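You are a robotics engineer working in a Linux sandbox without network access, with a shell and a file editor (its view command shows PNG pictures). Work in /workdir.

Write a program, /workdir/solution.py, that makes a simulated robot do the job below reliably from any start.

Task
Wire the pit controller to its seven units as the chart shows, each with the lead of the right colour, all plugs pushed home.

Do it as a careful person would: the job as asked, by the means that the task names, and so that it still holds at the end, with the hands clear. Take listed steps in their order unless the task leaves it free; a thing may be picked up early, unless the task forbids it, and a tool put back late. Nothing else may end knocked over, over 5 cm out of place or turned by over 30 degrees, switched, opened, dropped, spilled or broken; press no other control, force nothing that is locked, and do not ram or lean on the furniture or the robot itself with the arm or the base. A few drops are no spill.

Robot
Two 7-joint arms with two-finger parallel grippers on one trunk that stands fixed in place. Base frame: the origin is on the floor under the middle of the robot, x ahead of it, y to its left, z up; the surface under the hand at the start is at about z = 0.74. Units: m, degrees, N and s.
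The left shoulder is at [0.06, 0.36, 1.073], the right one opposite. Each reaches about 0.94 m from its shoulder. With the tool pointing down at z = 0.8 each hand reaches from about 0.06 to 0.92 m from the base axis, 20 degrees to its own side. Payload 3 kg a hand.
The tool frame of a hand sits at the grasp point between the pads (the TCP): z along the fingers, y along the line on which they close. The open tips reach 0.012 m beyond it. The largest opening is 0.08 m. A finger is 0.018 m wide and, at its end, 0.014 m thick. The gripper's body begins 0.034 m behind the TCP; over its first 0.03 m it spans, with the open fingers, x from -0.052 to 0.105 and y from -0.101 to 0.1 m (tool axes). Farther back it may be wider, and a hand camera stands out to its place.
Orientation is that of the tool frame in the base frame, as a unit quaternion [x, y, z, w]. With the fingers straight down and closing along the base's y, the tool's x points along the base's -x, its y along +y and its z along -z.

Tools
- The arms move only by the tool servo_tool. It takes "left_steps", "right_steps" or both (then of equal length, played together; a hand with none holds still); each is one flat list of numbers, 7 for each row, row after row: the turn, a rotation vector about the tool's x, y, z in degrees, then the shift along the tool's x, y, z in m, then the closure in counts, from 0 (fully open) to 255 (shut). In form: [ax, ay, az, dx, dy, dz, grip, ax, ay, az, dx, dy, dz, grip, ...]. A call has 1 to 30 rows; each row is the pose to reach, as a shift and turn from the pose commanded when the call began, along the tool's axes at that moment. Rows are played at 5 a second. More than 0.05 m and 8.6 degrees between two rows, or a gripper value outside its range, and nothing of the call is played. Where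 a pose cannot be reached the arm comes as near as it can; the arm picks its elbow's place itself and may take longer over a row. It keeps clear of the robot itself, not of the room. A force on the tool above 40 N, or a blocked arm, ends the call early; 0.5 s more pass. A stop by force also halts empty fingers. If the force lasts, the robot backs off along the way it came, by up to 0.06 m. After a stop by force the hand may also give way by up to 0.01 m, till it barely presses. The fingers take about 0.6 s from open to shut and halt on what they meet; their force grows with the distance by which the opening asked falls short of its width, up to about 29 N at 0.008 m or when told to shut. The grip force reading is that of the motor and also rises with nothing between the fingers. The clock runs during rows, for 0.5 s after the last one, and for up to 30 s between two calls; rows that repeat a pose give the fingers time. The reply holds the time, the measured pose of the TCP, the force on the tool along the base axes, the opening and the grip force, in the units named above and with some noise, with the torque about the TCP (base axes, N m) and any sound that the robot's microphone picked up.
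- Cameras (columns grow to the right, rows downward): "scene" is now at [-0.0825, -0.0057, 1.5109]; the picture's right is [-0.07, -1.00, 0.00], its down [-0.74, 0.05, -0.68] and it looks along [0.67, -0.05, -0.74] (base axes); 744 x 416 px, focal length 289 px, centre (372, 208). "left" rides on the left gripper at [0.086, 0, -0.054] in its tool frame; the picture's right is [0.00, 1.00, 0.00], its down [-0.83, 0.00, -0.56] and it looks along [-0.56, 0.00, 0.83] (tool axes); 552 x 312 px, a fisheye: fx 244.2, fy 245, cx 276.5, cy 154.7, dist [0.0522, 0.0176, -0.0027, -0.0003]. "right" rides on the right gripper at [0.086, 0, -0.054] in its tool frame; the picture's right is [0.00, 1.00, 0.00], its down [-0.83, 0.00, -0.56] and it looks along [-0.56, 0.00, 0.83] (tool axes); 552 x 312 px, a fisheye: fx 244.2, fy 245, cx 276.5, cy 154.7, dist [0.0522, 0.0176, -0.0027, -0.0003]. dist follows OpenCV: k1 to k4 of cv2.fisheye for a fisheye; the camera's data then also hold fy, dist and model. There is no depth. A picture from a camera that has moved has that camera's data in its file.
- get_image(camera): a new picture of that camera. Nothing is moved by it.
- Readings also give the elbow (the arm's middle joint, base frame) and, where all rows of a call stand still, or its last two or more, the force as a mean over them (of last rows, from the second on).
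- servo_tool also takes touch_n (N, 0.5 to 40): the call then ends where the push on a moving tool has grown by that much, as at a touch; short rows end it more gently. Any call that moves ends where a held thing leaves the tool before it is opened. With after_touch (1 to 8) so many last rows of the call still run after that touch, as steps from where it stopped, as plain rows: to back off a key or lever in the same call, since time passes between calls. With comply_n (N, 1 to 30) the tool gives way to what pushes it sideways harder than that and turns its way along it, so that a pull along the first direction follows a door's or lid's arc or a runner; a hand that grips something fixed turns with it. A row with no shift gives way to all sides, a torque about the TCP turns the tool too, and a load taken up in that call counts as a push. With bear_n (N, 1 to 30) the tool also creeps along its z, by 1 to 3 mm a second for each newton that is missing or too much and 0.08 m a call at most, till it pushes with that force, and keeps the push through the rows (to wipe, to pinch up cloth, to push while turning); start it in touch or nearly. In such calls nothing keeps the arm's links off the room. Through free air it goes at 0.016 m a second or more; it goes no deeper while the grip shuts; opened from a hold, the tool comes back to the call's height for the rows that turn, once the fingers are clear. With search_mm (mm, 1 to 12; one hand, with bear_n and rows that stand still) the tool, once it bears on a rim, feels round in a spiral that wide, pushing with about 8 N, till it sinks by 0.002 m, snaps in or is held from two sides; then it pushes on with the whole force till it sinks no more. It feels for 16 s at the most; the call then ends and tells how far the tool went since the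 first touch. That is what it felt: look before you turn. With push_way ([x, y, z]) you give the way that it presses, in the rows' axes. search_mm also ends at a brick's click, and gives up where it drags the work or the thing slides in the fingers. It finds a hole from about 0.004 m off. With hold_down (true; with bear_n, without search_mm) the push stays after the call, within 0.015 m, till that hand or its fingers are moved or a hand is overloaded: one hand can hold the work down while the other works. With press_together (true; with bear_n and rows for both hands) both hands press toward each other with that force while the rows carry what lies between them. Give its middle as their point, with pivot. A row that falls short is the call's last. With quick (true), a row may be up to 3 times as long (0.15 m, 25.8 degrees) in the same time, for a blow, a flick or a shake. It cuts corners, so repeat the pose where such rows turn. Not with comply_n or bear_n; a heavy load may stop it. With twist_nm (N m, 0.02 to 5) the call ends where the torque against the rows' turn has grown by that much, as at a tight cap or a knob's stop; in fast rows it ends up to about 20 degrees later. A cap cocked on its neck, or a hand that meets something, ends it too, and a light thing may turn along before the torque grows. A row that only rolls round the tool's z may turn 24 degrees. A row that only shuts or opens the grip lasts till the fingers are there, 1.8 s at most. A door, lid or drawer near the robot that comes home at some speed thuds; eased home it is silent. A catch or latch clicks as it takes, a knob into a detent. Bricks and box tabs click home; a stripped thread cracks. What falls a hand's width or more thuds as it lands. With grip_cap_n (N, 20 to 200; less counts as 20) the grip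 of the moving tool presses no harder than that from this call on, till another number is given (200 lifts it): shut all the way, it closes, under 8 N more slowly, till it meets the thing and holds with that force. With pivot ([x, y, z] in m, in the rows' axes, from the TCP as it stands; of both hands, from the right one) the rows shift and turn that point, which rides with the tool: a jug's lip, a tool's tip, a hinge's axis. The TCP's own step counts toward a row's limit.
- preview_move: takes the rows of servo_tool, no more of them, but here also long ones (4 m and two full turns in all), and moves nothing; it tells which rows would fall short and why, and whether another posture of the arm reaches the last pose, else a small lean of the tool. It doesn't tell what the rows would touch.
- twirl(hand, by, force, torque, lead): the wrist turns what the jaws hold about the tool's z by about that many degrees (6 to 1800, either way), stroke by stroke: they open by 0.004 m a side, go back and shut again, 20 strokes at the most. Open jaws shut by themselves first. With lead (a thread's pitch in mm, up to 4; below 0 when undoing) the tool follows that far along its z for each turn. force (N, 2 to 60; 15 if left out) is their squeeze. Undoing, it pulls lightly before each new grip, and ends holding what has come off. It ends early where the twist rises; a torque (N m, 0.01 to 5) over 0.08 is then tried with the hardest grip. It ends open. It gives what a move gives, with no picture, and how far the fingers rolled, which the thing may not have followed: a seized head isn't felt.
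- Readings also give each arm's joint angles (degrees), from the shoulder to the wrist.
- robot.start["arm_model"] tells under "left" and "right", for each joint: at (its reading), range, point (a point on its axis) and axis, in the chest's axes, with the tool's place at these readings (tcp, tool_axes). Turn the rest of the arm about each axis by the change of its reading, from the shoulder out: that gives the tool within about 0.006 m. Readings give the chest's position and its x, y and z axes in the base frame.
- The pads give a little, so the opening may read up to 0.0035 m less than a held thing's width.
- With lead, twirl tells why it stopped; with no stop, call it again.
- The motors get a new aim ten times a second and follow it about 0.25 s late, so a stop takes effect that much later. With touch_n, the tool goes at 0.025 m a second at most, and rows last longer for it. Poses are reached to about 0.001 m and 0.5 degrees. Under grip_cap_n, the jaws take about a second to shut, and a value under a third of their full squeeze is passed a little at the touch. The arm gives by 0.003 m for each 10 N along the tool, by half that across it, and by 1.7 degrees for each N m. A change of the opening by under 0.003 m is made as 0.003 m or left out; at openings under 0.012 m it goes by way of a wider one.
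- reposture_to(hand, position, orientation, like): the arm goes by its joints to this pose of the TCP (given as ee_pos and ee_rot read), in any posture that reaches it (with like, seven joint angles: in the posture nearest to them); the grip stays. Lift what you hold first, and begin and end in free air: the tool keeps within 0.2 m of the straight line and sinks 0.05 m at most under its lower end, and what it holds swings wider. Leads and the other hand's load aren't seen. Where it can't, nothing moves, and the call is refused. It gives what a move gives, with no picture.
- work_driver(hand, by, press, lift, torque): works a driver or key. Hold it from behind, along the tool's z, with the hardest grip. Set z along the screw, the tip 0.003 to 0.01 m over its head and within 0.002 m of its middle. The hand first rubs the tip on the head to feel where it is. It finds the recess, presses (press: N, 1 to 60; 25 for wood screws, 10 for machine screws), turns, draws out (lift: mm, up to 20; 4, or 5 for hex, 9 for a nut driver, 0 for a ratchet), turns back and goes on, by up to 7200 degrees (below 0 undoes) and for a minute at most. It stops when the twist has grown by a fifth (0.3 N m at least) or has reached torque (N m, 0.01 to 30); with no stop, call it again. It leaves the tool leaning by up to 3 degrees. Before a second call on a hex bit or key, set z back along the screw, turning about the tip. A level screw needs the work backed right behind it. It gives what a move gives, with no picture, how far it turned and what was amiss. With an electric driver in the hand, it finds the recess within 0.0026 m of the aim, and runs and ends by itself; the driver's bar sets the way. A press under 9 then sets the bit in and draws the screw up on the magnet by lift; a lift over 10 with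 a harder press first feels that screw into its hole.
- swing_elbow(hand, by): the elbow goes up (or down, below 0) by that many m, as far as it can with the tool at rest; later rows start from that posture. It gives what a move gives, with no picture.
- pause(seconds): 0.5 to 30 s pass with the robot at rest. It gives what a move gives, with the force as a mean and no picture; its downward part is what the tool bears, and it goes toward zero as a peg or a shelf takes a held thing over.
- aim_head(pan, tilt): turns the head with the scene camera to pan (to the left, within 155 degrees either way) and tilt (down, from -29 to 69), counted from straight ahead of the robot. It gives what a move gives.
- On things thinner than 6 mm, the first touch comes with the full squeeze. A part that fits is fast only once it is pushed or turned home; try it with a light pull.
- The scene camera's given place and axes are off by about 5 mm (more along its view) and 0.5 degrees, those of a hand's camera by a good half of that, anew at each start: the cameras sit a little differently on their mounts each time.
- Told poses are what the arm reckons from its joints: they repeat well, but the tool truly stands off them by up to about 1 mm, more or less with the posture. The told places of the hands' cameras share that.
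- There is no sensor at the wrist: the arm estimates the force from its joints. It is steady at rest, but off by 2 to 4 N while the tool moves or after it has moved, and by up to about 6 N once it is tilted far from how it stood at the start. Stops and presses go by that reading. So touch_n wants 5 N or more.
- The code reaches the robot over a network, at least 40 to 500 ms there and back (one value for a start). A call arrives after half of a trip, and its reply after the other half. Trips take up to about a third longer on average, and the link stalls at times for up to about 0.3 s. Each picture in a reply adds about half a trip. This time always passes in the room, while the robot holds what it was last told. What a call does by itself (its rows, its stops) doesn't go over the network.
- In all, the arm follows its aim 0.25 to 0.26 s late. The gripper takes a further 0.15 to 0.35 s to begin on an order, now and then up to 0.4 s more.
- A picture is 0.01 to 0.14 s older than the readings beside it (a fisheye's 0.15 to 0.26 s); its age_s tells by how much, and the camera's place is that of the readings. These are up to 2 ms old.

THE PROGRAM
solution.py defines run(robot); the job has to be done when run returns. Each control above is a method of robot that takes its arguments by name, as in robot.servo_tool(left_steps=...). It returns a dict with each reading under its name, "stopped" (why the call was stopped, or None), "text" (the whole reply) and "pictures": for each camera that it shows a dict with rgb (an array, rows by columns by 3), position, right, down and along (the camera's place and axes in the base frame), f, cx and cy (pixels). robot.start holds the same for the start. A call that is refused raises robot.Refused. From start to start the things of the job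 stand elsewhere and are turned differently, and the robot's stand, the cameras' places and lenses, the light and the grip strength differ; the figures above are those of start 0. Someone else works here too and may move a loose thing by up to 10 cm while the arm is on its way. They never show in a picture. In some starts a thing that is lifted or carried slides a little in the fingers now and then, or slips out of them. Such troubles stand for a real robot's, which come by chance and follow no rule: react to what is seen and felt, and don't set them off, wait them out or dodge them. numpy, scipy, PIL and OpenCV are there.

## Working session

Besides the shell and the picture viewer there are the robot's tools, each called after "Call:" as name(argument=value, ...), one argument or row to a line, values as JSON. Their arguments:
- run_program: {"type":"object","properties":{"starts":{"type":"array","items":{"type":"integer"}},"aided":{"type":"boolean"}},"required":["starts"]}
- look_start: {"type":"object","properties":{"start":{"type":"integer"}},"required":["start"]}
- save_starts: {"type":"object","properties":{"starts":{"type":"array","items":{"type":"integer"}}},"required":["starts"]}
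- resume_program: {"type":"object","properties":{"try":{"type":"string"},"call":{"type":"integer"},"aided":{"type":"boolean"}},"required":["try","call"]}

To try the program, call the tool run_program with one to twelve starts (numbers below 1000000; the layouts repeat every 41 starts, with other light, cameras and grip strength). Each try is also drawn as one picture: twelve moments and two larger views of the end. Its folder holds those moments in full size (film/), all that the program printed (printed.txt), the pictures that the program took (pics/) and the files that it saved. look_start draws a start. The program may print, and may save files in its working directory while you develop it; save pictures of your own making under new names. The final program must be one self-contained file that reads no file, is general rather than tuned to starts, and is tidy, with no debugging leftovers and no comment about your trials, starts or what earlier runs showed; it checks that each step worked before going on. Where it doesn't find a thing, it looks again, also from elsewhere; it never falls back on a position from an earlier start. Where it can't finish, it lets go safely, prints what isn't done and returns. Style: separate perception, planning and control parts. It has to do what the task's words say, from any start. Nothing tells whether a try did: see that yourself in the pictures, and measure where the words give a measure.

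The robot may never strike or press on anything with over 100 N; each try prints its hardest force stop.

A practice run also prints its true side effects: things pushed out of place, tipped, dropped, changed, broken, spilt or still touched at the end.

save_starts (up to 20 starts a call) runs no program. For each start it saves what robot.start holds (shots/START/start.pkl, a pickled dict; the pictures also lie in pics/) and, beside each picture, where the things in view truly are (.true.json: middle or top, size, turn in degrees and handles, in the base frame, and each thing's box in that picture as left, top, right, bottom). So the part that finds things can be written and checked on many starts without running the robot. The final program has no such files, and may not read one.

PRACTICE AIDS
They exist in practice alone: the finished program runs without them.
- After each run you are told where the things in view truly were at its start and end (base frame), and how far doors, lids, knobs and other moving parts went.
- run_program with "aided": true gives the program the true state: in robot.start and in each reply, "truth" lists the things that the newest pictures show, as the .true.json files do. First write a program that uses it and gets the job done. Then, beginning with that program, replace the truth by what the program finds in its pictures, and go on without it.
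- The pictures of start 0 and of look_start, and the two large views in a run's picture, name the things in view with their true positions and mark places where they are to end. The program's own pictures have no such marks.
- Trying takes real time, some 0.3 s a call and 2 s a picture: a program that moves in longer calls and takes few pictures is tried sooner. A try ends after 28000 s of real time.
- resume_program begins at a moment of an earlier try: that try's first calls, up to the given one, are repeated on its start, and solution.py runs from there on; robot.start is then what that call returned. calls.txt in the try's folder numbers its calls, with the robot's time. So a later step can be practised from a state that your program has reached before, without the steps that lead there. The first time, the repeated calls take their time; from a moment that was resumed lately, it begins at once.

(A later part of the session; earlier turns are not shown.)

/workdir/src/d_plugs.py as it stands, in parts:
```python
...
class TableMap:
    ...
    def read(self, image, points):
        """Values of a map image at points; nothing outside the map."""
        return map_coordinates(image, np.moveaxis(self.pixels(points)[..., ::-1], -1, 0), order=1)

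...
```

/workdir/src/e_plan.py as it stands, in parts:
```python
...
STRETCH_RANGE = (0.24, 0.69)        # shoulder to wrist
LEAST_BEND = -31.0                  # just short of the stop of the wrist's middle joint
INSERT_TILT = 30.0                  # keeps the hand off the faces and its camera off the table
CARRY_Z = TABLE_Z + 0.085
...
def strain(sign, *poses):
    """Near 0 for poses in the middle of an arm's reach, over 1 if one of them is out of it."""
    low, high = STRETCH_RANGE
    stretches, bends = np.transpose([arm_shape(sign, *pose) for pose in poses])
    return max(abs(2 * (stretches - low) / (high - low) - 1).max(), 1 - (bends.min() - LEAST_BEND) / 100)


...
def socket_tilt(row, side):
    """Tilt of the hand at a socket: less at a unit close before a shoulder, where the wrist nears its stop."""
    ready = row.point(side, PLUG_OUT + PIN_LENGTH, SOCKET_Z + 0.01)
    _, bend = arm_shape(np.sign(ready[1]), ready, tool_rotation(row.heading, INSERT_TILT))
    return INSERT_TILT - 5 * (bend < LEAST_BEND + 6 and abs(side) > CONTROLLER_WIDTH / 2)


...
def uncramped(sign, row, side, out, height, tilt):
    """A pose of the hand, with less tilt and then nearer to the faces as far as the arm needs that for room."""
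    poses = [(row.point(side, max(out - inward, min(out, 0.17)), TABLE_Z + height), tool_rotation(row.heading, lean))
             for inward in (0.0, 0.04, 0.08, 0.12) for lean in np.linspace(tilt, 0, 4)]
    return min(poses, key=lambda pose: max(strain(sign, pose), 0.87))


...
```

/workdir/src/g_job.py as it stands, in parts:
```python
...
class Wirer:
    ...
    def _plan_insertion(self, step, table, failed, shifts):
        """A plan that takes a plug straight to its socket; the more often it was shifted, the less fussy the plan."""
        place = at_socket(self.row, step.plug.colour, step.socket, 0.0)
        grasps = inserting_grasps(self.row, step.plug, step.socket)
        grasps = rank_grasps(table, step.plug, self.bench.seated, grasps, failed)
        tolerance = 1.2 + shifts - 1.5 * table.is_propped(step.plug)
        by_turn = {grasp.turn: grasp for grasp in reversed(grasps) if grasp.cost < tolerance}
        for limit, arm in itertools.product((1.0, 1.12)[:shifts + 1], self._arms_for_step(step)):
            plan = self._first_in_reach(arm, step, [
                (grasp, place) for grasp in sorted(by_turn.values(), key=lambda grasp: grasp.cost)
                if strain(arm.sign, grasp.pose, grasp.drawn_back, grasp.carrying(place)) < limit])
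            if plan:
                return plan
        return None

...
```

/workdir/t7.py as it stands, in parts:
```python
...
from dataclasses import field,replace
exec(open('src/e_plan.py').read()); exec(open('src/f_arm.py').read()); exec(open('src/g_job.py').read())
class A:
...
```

```bash
cd /workdir && sed -n 300,600p src/g_job.py
```

```text
        """Press a plug whose pin has found the socket; tells whether it snapped in.

        A plug that is tipped in the fingers enters with the hand too high or too low, and then
        jams; swinging the hand about the socket levels it.
        """
        inward = self.row.inward
        tipped = np.degrees((arm.position[2] - SOCKET_Z - grasp.rise) / self.row.out(arm.position))
        swings = [0.8 * tipped * (abs(tipped) > 2), *(tipped + np.copysign(3, tipped) * np.array([0, 1, -1, 2, -2]))]
        for attempt, swing in enumerate(np.clip(swings, -10, 10)):
            if "snap" in arm.sounds or not on_body(arm) or self._gap(arm, grasp) < -0.003:
                break
            if swing:
                arm.swing_about(inward, self.row.point(side), tool_rotation(self.row.heading, grasp.tilt + swing))
            arm.press(inward, HARD_PUSH_N if attempt else PUSH_N, wiggle=0.0015 if attempt else 0.0)
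        return "snap" in arm.sounds

    def _draw_out(self, arm, grasp):
        """Pull the held plug out of its socket; tells whether the hand is well back."""
        for wiggle in (0.0, 0.002):
            arm.press(-self.row.inward, HARD_PUSH_N, wiggle)
            if self._gap(arm, grasp) > PIN_LENGTH + 0.005:
                return True
        return False

    def _insert(self, arm, grasp, side):
        """Push the held plug home, or else draw it back; tells whether it stays in the socket."""
        inward = self.row.inward
        home, rotation = grasp.carrying(at_socket(self.row, "", side, 0.0))
        arm.sounds = ""
        arm.move(Waypoint(home + 0.002 * inward, rotation, step=0.004), touch_n=5)
        at_touch = self._gap(arm, grasp)
        entered = (on_body(arm) and arm.feel_in(inward, FEEL_N, search_mm=6)
                   and self._gap(arm, grasp) < max(at_touch - 0.0015, 0.008))
        for _ in range(3):
            if entered and self._work_home(arm, grasp, side):
                return True
            if self._draw_out(arm, grasp):
                return False
            arm.grip(arm.width + 0.008)
            arm.move(Waypoint(home - self._gap(arm, grasp) * inward, rotation, step=0.002), touch_n=SNAG_N)
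            arm.grip(0.0)
            entered = True
        self.bench.jammed.add(side)
        return True

    def _leave_seated(self, arm):
        """Open the fingers just enough and draw them up from between the neighbouring plugs."""
        arm.grip(max(arm.width + 0.008, 0.023))
        clear = arm.aim - 0.006 * self.row.inward + 0.03 * UP
        arm.move(Waypoint(clear, arm.aim_rotation, step=0.015),
                 Waypoint(clear - 0.02 * self.row.inward + 0.04 * UP, arm.aim_rotation), touch_n=SNAG_N)
        arm.rise()

    def _plug_in(self, plan):
        """Take the plug to its socket and push it home; where that fails, lay it back."""
        arm, grasp, side = plan.arm, plan.grasp, plan.step.socket
        raised = self._close_at(arm, grasp.pose, grasp.opening)
        if raised is None or not on_body(arm):
            self._let_go(arm, grasp.opening)
            return False
        on_edge = max(arm.width - BODY_WIDTH, 0.0) / 2
        held = replace(grasp, clearance=grasp.clearance + raised * (raised > 0.0012) - on_edge)
        ready = held.carrying(at_socket(self.row, "", side, PIN_LENGTH + 0.008))
        if self._take_along(plan, ready, ready) and self._holds(arm, held) and self._insert(arm, held, side):
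            self.bench.seated[side] = arm.width
            self.bench.forget(plan.step.plug)
            self._leave_seated(arm)
            return True
        self._put_back(plan)
        return False

    def _shift(self, plan):
        """Move a plug to another place on the table; tells whether it got there."""
        arm, grasp = plan.arm, plan.grasp
        widest = CORD_WIDTHS[1] if grasp.slack else PLUG_WIDTHS[1]
        if self._close_at(arm, grasp.pose, grasp.opening) is None or not CORD_WIDTHS[0] < arm.width < widest:
            self._let_go(arm, grasp.opening)
            return False
        if not self._take_along(plan):
            self._put_back(plan)
            return False
        self._put_down(plan, grasp.carrying(plan.place))
        return True

    def _unplug(self, colour, side):
        """Take a plug out of its socket again and lay it in front of it."""
        grasp = seated_grasp(self.row, colour, side, self.bench.seated[side])
        plan = self._plan_move(Step(grasp.line, self.row.point(side, 0.13, AXIS_Z)), [grasp])
        if not plan:
            return
        arm = plan.arm
        if self._close_at(arm, grasp.pose, grasp.opening) is None:
            arm.rise()
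        elif self._draw_out(arm, grasp) and on_body(arm):
            del self.bench.seated[side]
            self.bench.jammed.discard(side)
            self._put_down(plan, grasp.carrying(plan.place) if self._carry(arm, *plan.route[1:]) else None)
        else:
            self._leave_seated(arm)

    # ---- the steps of the job -----------------------------------------------

    def _lift_free(self, colour, first_turn):
        """Lift a lead till it hangs clear of all others and lay it on top, out of its socket if need be."""
        for side in set(self.bench.sockets[colour]) & set(self.bench.seated):
            self._unplug(colour, side)
        failed = []
        for turn, tolerance in enumerate((1.2, 1.2, 2.5, 2.5, HARDEST_GRASP, HARDEST_GRASP), first_turn):
            if len(self.bench.open_sockets(colour)) < 2:
                return
            found = self._find(colour, lambda: lifting_step(self.bench, colour, turn))
            plan = found and self._plan_shift(*found, failed, tolerance)
            if plan and self._shift(plan):
                self.bench.loose[colour] = []
                return
            if plan:
                failed.append(plan.grasp)

    def _plug_in_ends(self, colour, tries=10):
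        """Bring the loose plugs of a lead home, moving them on the table first where they lie badly."""
        failed, shifts, setbacks = [], 0, 0
        for _ in range(tries):
            found = self.bench.open_sockets(colour) and self._find(colour, lambda: next_step(self.bench, colour))
            if not found or setbacks == 3:
                return
            step, table = found
            plan = step.socket is not None and self._plan_insertion(step, table, failed, shifts)
            if plan and self._plug_in(plan):
                failed, shifts, setbacks = [], 0, 0
                continue
            if plan:
                setbacks += 1
            else:
                plan = self._plan_shift(step, table, failed, HARDEST_GRASP)
                if not plan:
                    return
                moved = self._shift(plan)
                shifts += moved and step.socket is not None
                setbacks += not moved
            failed.append(plan.grasp)

    def wire(self, colour):
        """Get both plugs of a lead home; tells whether they are. A tangled or stubborn lead is lifted free first."""
        for attempt in range(3):
            if attempt or self._touches_others(colour):
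                self._lift_free(colour, attempt)
            self._plug_in_ends(colour)
            if not self.bench.open_sockets(colour):
                return True
        return False

    def look_about(self, colour):
        """Look afresh at the plugs that lie where a lead is to be wired."""
        table = self._look_over(np.mean(self.bench.sockets[colour]))
        for other in self.bench.sockets:
            if self.bench.open_sockets(other):
                self.bench.note(table, other)

    def _set_aside(self, colour, earlier):
        """Move the plugs of a lead out of the way of the first of the `earlier` leads.

        A plug that lies beneath an earlier lead is taken only if that is easy, lest the two be tangled.
        """
        failed, turn = [], 0
        for _ in range(8):
            found = (turn < 4 and aside_step(self.bench, colour, earlier, turn)
                     and self._find(colour, lambda: aside_step(self.bench, colour, earlier, turn)))
            if not found:
                return
            step, table = found
            insist = turn >= 2 and not table.lies_by(step.plug, earlier)
            plan = self._plan_shift(step, table, failed, tolerance=3.0 if insist else 1.5)
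            if plan and self._shift(plan):
                turn = 0
                continue
            turn += 1
            if plan:
                failed.append(plan.grasp)

    def make_room(self, order):
        """Set aside the plugs of the later leads on which the first lead of this order would come to lie."""
        for index, colour in enumerate(order[1:], 1):
            self._set_aside(colour, order[:index])

    def press_home(self, side):
        """Take hold of a seated plug and press it till it gives no more; a missing one is struck off."""
        grasp = seated_grasp(self.row, "", side, self.bench.seated[side])
        for arm in self._arms_for(grasp.pose[0], grasp.pose[0]):
            for _ in range(6):
                if strain(arm.sign, grasp.pose) > 1.05 or self._close_at(arm, grasp.pose, grasp.opening) is None:
                    arm.rise()
                    break
                before, arm.sounds = self._gap(arm, grasp), ""
                if arm.width < PLUG_WIDTHS[0]:
                    del self.bench.seated[side]
                else:
                    arm.press(self.row.inward, PUSH_N)
                if "snap" in arm.sounds or side not in self.bench.seated:
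                    self.bench.jammed.discard(side)
                given = before - self._gap(arm, grasp)
                self._leave_seated(arm)
                if given < 0.003:
                    return


# =============================================================================
# The job
# =============================================================================

def wire_round(wirer):
    """Try each open lead, in an order that follows what is seen; those that resist get a second turn."""
    bench, put_off = wirer.bench, []
    while waiting := [colour for colour in bench.sockets if bench.open_sockets(colour) and colour not in put_off]:
        if len(waiting + put_off) > 1:
            wirer.look_about(wiring_order(bench, waiting)[0])
        order = wiring_order(bench, waiting)
        wirer.make_room(order + put_off)
        if not wirer.wire(order[0]):
            put_off.append(order[0])
    for colour in put_off:
        wirer.wire(colour)


def wire_all(arms, bench, rounds=3):
    wirer = Wirer(arms, bench)
    for _ in range(rounds):
        wire_round(wirer)
        for side in sorted(bench.seated):
            wirer.press_home(side)
        if not any(map(bench.open_sockets, bench.sockets)):
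            return


def stand_clear(arm):
    """Lay down whatever the hand still holds, and park it."""
    if CORD_WIDTHS[0] < arm.width < PLUG_WIDTHS[1] and arm.opening == 0:
        arm.shift((TABLE_Z + 0.02 - arm.aim[2]) * UP, step=0.005, touch_n=TOUCH_N)
        arm.grip(arm.width + 0.008)
    arm.park()


def run(robot):
    arms = [Arm(robot, "left"), Arm(robot, "right")]
    bench = None
    try:
        for arm in arms:
            arm.park()
        bench = next(filter(None, (survey(robot, arms, offset) for offset in (0.0, 0.02, -0.02))), None)
        if bench is None:
            raise JobFailed("the sockets or the chart could not be made out")
        wire_all(arms, bench)
    except (JobFailed, robot.Refused) as error:
        print(f"Stopped: {error}")
    for arm in arms:
        stand_clear(arm)
    if bench is None:
        print("Not done: no lead is wired.")
        return
    missing = [f"{colour} plug in {bench.names[side]}" for colour, sides in bench.sockets.items() for side in sides
               if side not in bench.seated or side in bench.jammed]
    print("Not done: " + ", ".join(missing) + "." if missing else "All plugs are home.")
```

```bash
cd /workdir && python3 - <<'E'
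import re
p='src/e_plan.py'; s=open(p).read()
s=s.replace("LEAST_BEND = -31.0                  # just short of the stop of the wrist's middle joint\n",
"LEAST_BEND = -36.0                  # the wrist's middle joint is at its stop,\nCRAMPED_BEND = -25.0                # or leaves little room to work a plug home\n")
s=s.replace("(bend < LEAST_BEND + 6 and","(bend < CRAMPED_BEND and")
s=s.replace("max(strain(sign, pose), 0.87))","max(strain(sign, pose), 0.85))")
open(p,'w').write(s)
p='src/g_job.py'; s=open(p).read()
s=s.replace("(1.0, 1.12)[:shifts + 1]","(1.0, 1.08)[:shifts + 1]")
open(p,'w').write(s)
E
./build.sh; cat ok.py short.py trs.sh; cat src/d_plugs.py
```

```text
1895 solution.py
import sys,re,glob
for d in sorted(glob.glob(f'runs/{sys.argv[1]}*')):
    L=open(d+'/trace.txt').read().split('\n')
    snaps={};
    for l in L:
        m=re.search(r' _insert \w+ G\(.*?\) (\S+) -> True(.*)',l)
        if m: snaps[round(float(m[1]),2)]='snap' in m[2]
    import pickle,numpy as np
    log=pickle.load(open(d+'/log.pkl','rb')); (x,y,h),_=pickle.load(open(d+'/cal.pkl','rb')); gaps={}
    for l in L:
        m=re.match(r'(\d+)-(\d+) t\d+ press_home (\S+)',l)
        if m:
            g=None
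            for i in range(int(m[1]),int(m[2])+1):
                n,kw,r=log[i]
                if 'bear_n' in kw:
                    a='left' if 'left_steps' in kw else 'right'; p=r[a+'_ee_pos']; p0=log[i-1][2][a+'_ee_pos']
                    g=f"{(p[0]-p0[0])*1000:.1f}"+('*' if 'snap' in str(r.get('heard')) else '')+('' if 0.0125<r[a+'_gripper_width']<0.016 else f"w{r[a+'_gripper_width']*1000:.0f}")
            gaps[round(float(m[3]),2)]=g
    print(d[5:],'snaps',sum(snaps.values()),'/',len(snaps),'press',' '.join(str(gaps[k]) for k in sorted(gaps)))
import pickle,glob,re,sys,numpy as np
for d in sorted(glob.glob(f'runs/{sys.argv[1]}*')):
    log=pickle.load(open(d+'/log.pkl','rb')); (x,y,h),_=pickle.load(open(d+'/cal.pkl','rb')); out=[]
    for i,(n,kw,r) in enumerate(log):
        if n=='servo_tool':
            k=[k for k in r if 'out of reach' in k or 'kept' in k]
            a='left' if 'left_steps' in kw else 'right'; p=r[a+'_ee_pos']
            if k:
                m=re.search(r'row \d+: (.*?)(\(1 is.*?\))?; short by (\S+) m and (\S+)',str(r[k[0]]))
                out.append(f"{i}{a[0]} {'H' if r[a+'_gripper_width']<0.02 else ''} x{p[0]:.2f} y{p[1]:.2f} z{p[2]:.2f} j56 {r[a+'_joint angles'][4]:.0f},{r[a+'_joint angles'][5]:.0f} "+(f'{m[1][:22]} {m[3]} {m[4]}' if m else str(r[k[0]])[:60]))
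            elif r['stopped'] and 'limit' in r['stopped']: out.append(f"{i}{a[0]} FORCE {re.search(r'at (\d+) N',r['stopped'])[1]} s{p[1]-y:.3f} o{x-p[0]:.3f} z{p[2]:.3f} {[k for k in kw if 'steps' not in k]}")
    print(d[5:],round(x,3),len(out),' | '.join(out[:8]))
#!/bin/bash
# only the irregular operations
./tr.sh $1 | grep -v -E "^(\[[0-9]+ ok\] )?[0-9]+ [a-z]+\([^)]*\)>(aside|\[[^]]*\]) shif [lr] d(6|13|20|26) [^!]*to \S+ \S+$" | sed -E 's/ z\.747\]/]/; s/ q\.[0-9]+\)/)/; s/ z[0-9] c/ c/' | cut -c1-170 | head -${2:-30}
# =============================================================================
# Perception: leads on the table
# =============================================================================

@dataclass(eq=False)
class Plug:
    """A loose plug: the middle of its body and the heading of its pin."""

    colour: str
    centre: np.ndarray
    heading: float
    score: float = 1.0

    def point(self, ahead=0.0, left=0.0):
        ahead, left = (np.asarray(v, float)[..., None] for v in (ahead, left))
        return self.centre + ahead * direction(self.heading) + left * direction(self.heading + 90)


@dataclass
class Cord:
    """The stretch of cord behind a plug, as points in even steps from the boot on."""

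    STEP = 0.004
    points: np.ndarray
    covered_at: float       # how far behind the plug's front another lead first lies on it

    def lines(self, colour):
        """Depths along the cord, each with the plug that would lie straight ahead of that point."""
        for index in range(2, len(self.points) - 2, 3):
            depth, ahead = PLUG_OUT + index * self.STEP, self.points[index - 2] - self.points[index + 2]
            heading = np.degrees(np.arctan2(ahead[1], ahead[0]))
            centre = self.points[index] + (depth - BODY_LENGTH / 2) * direction(heading)
            yield depth, Plug(colour, np.r_[centre[:2], AXIS_Z], heading)


def box_corners(half_length, half_width):
    return np.array(list(itertools.product((-half_length, half_length), *[(-half_width, half_width)] * 2)))


def relative_to_ground(rgb, valid):
    """A picture of the table divided by the colour and the local brightness of its bare top."""
    cast = np.median(rgb[::4, ::4][valid[::4, ::4]], axis=0) if valid[::4, ::4].any() else np.ones(3)
    balanced = cv2.GaussianBlur(rgb, (0, 0), 0.6) / np.maximum(cast, 1.0).astype(np.float32)
    small = balanced[::3, ::3]
    plain = valid[::3, ::3] & (np.ptp(small, axis=-1) < 0.2 * grey(small))
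    no_vote = 255 * (np.indices(plain.shape).sum(axis=0) % 2)
    level = cv2.medianBlur(np.where(plain, np.clip(128 * grey(small), 0, 255), no_vote).astype(np.uint8), 27)
    level = cv2.resize(cv2.blur(level.astype(np.float32), (5, 5)), valid.shape[::-1]) / 128
    return balanced / np.maximum(level, 0.1)[..., None]


class TableMap:
    """A hand camera's picture redrawn from straight above, split into the leads' colours."""

    STEP = 0.001
    HALF_WIDTH = 0.58

    def __init__(self, view, row, seated_sides=()):
        self.view, self.row = view, row
        side, out = np.meshgrid(np.arange(self.HALF_WIDTH, -self.HALF_WIDTH, -self.STEP),
                                np.arange(0.0, TABLE_DEPTH, self.STEP))
        points = row.point(side, out, AXIS_Z)
        rays = points - view.origin
        self.range = np.linalg.norm(rays, axis=-1)
        ground_out = row.out(view.origin + rays * (view.origin[2] - TABLE_Z) / (view.origin[2] - AXIS_Z))
        self.valid = (view.sees(points) & (ground_out > 0.003) & (ground_out < TABLE_DEPTH - 0.006)
                      & (rays @ view.axes[1] < FINGER_FREE_SLOPE * (rays @ view.axes[2]))
                      & (-rays[..., 2] > 0.5 * self.range))
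        for seated in seated_sides:
            corners = box_corners(0.021, 0.011)
            self.valid &= self._outline(row.point(seated + corners[:, 1], 0.02 + corners[:, 0],
                                                  SOCKET_Z + corners[:, 2]), self.valid.shape) == 0
        self.rgb = view.sample(points)
        self.relative = relative_to_ground(self.rgb, self.valid)
        self.shares = {colour: (share * self.valid).astype(np.float32)
                       for colour, share in colour_shares(self.relative).items()}
        self.bare = (self.valid * np.clip(1 - sum(self.shares.values()), 0, 1)).astype(np.float32)
        disc = cv2.getStructuringElement(cv2.MORPH_ELLIPSE, (13, 13))
        self.bodies = {colour: cv2.morphologyEx(share, cv2.MORPH_OPEN, disc)
                       for colour, share in self.shares.items()}

    def pixels(self, points):
        """Column and row in the map at which the camera shows these points."""
        rays = np.asarray(points) - self.view.origin
        flat = self.view.origin + rays * (AXIS_Z - self.view.origin[2]) / rays[..., 2:]
        return np.stack([self.HALF_WIDTH - self.row.side(flat), self.row.out(flat)], axis=-1) / self.STEP

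    def place(self, column, line):
        return self.row.point(self.HALF_WIDTH - column * self.STEP, line * self.STEP, AXIS_Z)

    def read(self, image, points):
        """Values of a map image at points; nothing outside the map."""
        return map_coordinates(image, np.moveaxis(self.pixels(points)[..., ::-1], -1, 0), order=1)

    def shows(self, spot):
        """Whether a plug at this spot would be wholly in the map."""
        around = Plug("", spot, self.row.heading).point(*np.meshgrid((-0.025, 0.012), (-0.02, 0.02)))
        return self.read(self.valid.astype(np.float32), around).min() > 0.5

    def _outline(self, points, shape, corner=(0, 0)):
        hull = cv2.convexHull(np.round((self.pixels(points) - corner) * 16).astype(np.int32))
        return cv2.fillConvexPoly(np.zeros(shape, np.uint8), hull, 255, cv2.LINE_AA, shift=4)

    def _box(self, plug, front, back, half_width, shape, corner=(0, 0), top_only=False):
        """Mask of a square bar along the plug's axis as the camera would show it."""
        bar = box_corners((front - back) / 2, half_width) + ((front + back) / 2, 0, 0)
        heights = abs(bar[:, 2:]) if top_only else bar[:, 2:]
        return self._outline(plug.point(bar[:, 0], bar[:, 1]) + heights * UP, shape, corner) / np.float32(255)

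    def _templates(self, plug, radius):
        """Weights on a plug's body and boot (a white one stands out only on top), and on the gaps beside the boot."""
        window = dict(shape=(2 * radius + 1,) * 2, corner=np.round(self.pixels(plug.centre)) - radius)
        half, top_only = BODY_LENGTH / 2 - 0.0005, plug.colour == "white"
        mask = np.maximum(self._box(plug, half, -half, BODY_WIDTH / 2 - 0.0005, top_only=top_only, **window),
                          self._box(plug, -half, -half - BOOT_LENGTH - 0.002, 0.003, top_only=top_only, **window))
        gaps = self._box(plug, -half, -half - BOOT_LENGTH, 0.009, **window) * (1 - cv2.dilate(mask, np.ones((7, 7))))
        return cv2.GaussianBlur(mask, (0, 0), 1.3) / mask.sum(), gaps / gaps.sum()

    def _cord_trail(self, plug):
        """How well a cord of the plug's colour leads away behind it (0 to 1)."""
        length = np.arange(0.02, 0.06, 0.002)
        slope, bend = np.meshgrid(np.linspace(-0.5, 0.5, 17), np.linspace(-20, 20, 13))
        angle = slope[..., None] + bend[..., None] * np.arange(0.0, 0.06, 0.002)
        back, left = (0.002 * np.cumsum(f(angle), axis=-1)[..., -len(length):] for f in (np.cos, np.sin))
        trail = plug.point(-BODY_LENGTH / 2 - BOOT_LENGTH - back, left) - 0.004 * UP
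        return np.minimum(1.5 * self.read(self.shares[plug.colour], trail), 1).mean(axis=-1).max()

    def _fit(self, colour, evidence, column, line, radius=44, play=10):
        """The plug that best covers the patch of its colour at this pixel and has a cord behind it."""
        windows = [cv2.getRectSubPix(image, (2 * (radius + play) + 1,) * 2, (float(column), float(line)))
                   for image in (evidence, -0.6 * self.bodies[colour])]

        def attempt(heading):
            templates = self._templates(Plug(colour, self.place(column, line), heading), radius)
            match = sum(cv2.matchTemplate(*pair, cv2.TM_CCORR) for pair in zip(windows, templates))
            places = np.indices(match.shape)
            at_peak = np.linalg.norm(places.T - np.unravel_index(match.argmax(), match.shape), axis=-1).T < 5
            near_best = np.maximum(match - (match.max() - 0.02), 0) * at_peak
            down, right = (places * near_best).sum(axis=(1, 2)) / near_best.sum() - play
            return Plug(colour, self.place(column + right, line + down), heading, match.max())

        def refine(heading):
            fits = [attempt(heading + turn) for turn in range(-18, 19, 3)]
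            scores = np.array([fit.score for fit in fits])
            weights = np.maximum(scores - (scores.max() - 0.015), 0)
            return attempt(wrap(np.average([fit.heading for fit in fits], weights=weights)))

        def merit(fit):
            return fit.score + 0.5 * self._cord_trail(fit)

        rough = [attempt(heading) for heading in range(-180, 180, 15)]
        snug, corded = (max(rough, key=key).heading for key in (lambda fit: fit.score, merit))
        return max(map(refine, {snug, wrap(snug + 180), corded}), key=merit)

    def plugs(self, colour):
        """The loose plugs of a colour that the picture shows, the clearest first."""
        hidden = self.valid - self.bare - self.shares[colour]
        other_bodies = sum(self.bodies[other] for other in COLOURS if other != colour)
        evidence = (self.shares[colour] - self.bare + 0.3 * hidden - 1.3 * other_bodies).astype(np.float32)
        blobs = cv2.GaussianBlur(self.shares[colour], (0, 0), 5.0)
        blobs[cv2.blur(self.shares[colour], (51, 51)) > 0.55] = 0
        found = []
        for _ in range(5):
            _, strength, _, (column, line) = cv2.minMaxLoc(blobs)
            if strength < 0.4:
                break
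            plug = self._fit(colour, evidence, column, line)
            cv2.circle(blobs, (column, line), 14, 0, -1)
            if plug.score > 0.35:
                found.append(plug)
                body = self._box(plug, 0.017, -0.022, 0.008, blobs.shape) > 0
                blobs[body], evidence[body] = 0, -1
        return sorted(found, key=lambda plug: -plug.score)

    def cord(self, plug, steps=40, kept=120):
        """Follow a plug's cord along its colour, and under other leads, as far as it shows."""
        own = np.minimum(1.5 * self.shares[plug.colour], 1)
        others = self.valid - self.bare - self.shares[plug.colour]
        evidence = own + 0.3 * others - 0.3
        turns = np.array([-16, -9, -4, 0, 4, 9, 16])
        ways = (plug.point(BODY_LENGTH / 2 - PLUG_OUT) - 0.004 * UP)[None, None]
        headings, sums = np.array([plug.heading + 180.0]), np.zeros((1, 1))
        for _ in range(steps):
            way, turn = np.indices((len(ways), len(turns))).reshape(2, -1)
            headings = headings[way] + turns[turn]
            tips = ways[way, -1] + Cord.STEP * direction(headings)
            gains = sums[way, -1] + self.read(evidence, tips) - 0.001 * turns[turn] ** 2
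            best = np.argsort(-gains)[:kept]
            headings = headings[best]
            ways = np.concatenate([ways[way[best]], tips[best, None]], axis=1)
            sums = np.column_stack([sums[way[best]], gains[best]])
        points = ways[0, :sums[0].argmax() + 1]
        covered = np.flatnonzero((self.read(others, points) > 0.6) & (self.read(own, points) < 0.4))
        return Cord(points, PLUG_OUT + Cord.STEP * covered.min() if len(covered) else np.inf)

    def touches_others(self, colour):
        """Whether a lead touches or crosses another one. Pins, shadows and the dark rims of cords don't count."""
        def widened(share):
            return cv2.dilate((share > 0.2).astype(np.uint8), np.ones((7, 7)))

        def strands(name):
            rims = widened(sum(self.shares[tint] for tint in TINTS)) * (name == "black")
            _, labels, boxes, _ = cv2.connectedComponentsWithStats(widened(self.shares[name] - rims))
            return (labels > 0) & (np.hypot(boxes[:, 2], boxes[:, 3]) * self.STEP > 0.07)[labels]

        own = strands(colour)
        return any((own & strands(other)).any() for other in COLOURS if other != colour)

    def lies_by(self, plug, colours):
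        """Whether a lead of one of these colours lies on or right beside a plug."""
        near = plug.point(*np.meshgrid(np.arange(-0.03, 0.012, 0.001), np.arange(-0.02, 0.02, 0.001)))
        return any(self.read(self.shares[colour], near).sum() > 80 for colour in colours)

    def is_propped(self, plug):
        """Whether another lead passes beneath a plug, which then doesn't lie level."""
        others = sum(self.shares[colour] for colour in COLOURS if colour != plug.colour)
        along = np.arange(-BODY_LENGTH / 2 - BOOT_LENGTH, BODY_LENGTH / 2 + 0.02, 0.001)
        flanks = (plug.point(*np.meshgrid(along, way * np.arange(0.011, 0.019, 0.001))) for way in (-1, 1))
        return all(self.read(others, flank).max(axis=1).min() > 0.5 for flank in flanks)

    def surroundings(self, plug):
        """What else lies on the table round a plug and its cord: (any thing, other plugs, cords across them)."""
        shape, half = self.valid.shape, BODY_LENGTH / 2
        body = self._box(plug, half + 0.003, -half - 0.003, BODY_WIDTH / 2 + 0.003, shape) > 0
        pin = self._box(plug, half + PIN_LENGTH + 0.003, half, 0.007, shape) > 0
        line = np.vstack([plug.point(half + PIN_LENGTH), self.cord(plug).points])
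        line = np.round(self.pixels(line)).astype(np.int32)
        axis, own = (cv2.polylines(np.zeros(shape, np.uint8), [line], False, 1, width) for width in (6, 16))
        things = np.zeros(shape, np.float32)
        for colour, share in self.shares.items():
            if colour == plug.colour:
                share = share * ~body * (1 - own)
            if colour in ("black", "white"):
                share = cv2.morphologyEx(share * ~pin, cv2.MORPH_OPEN, np.ones((3, 3)))
            things += share
        things = (things > 0.5).astype(np.uint8)
        bodies = cv2.dilate((sum(self.bodies.values()) > 0.5) * things, np.ones((5, 5)))
        near_crossing = cv2.distanceTransform(1 - things * axis, cv2.DIST_L2, 3) < 22
        return [layer.astype(np.float32) for layer in (things, bodies, things * near_crossing)]


def held_colour(view, points, table):
    """Colour of the plug at these points, judged against the bare table at the points `table`."""
    ground = np.median(view.sample(table).reshape(-1, 3), axis=0)
    relative = np.median(view.sample(points), axis=(0, 1), keepdims=True) / np.maximum(ground, 1.0)
    level = grey(relative).item()
    shares = colour_shares(relative / max(level, 0.05))
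    tint = max(TINTS, key=lambda colour: shares[colour].item())
    if shares[tint].item() > 0.5:
        return tint
    return "black" if level < 0.4 else "white"
```

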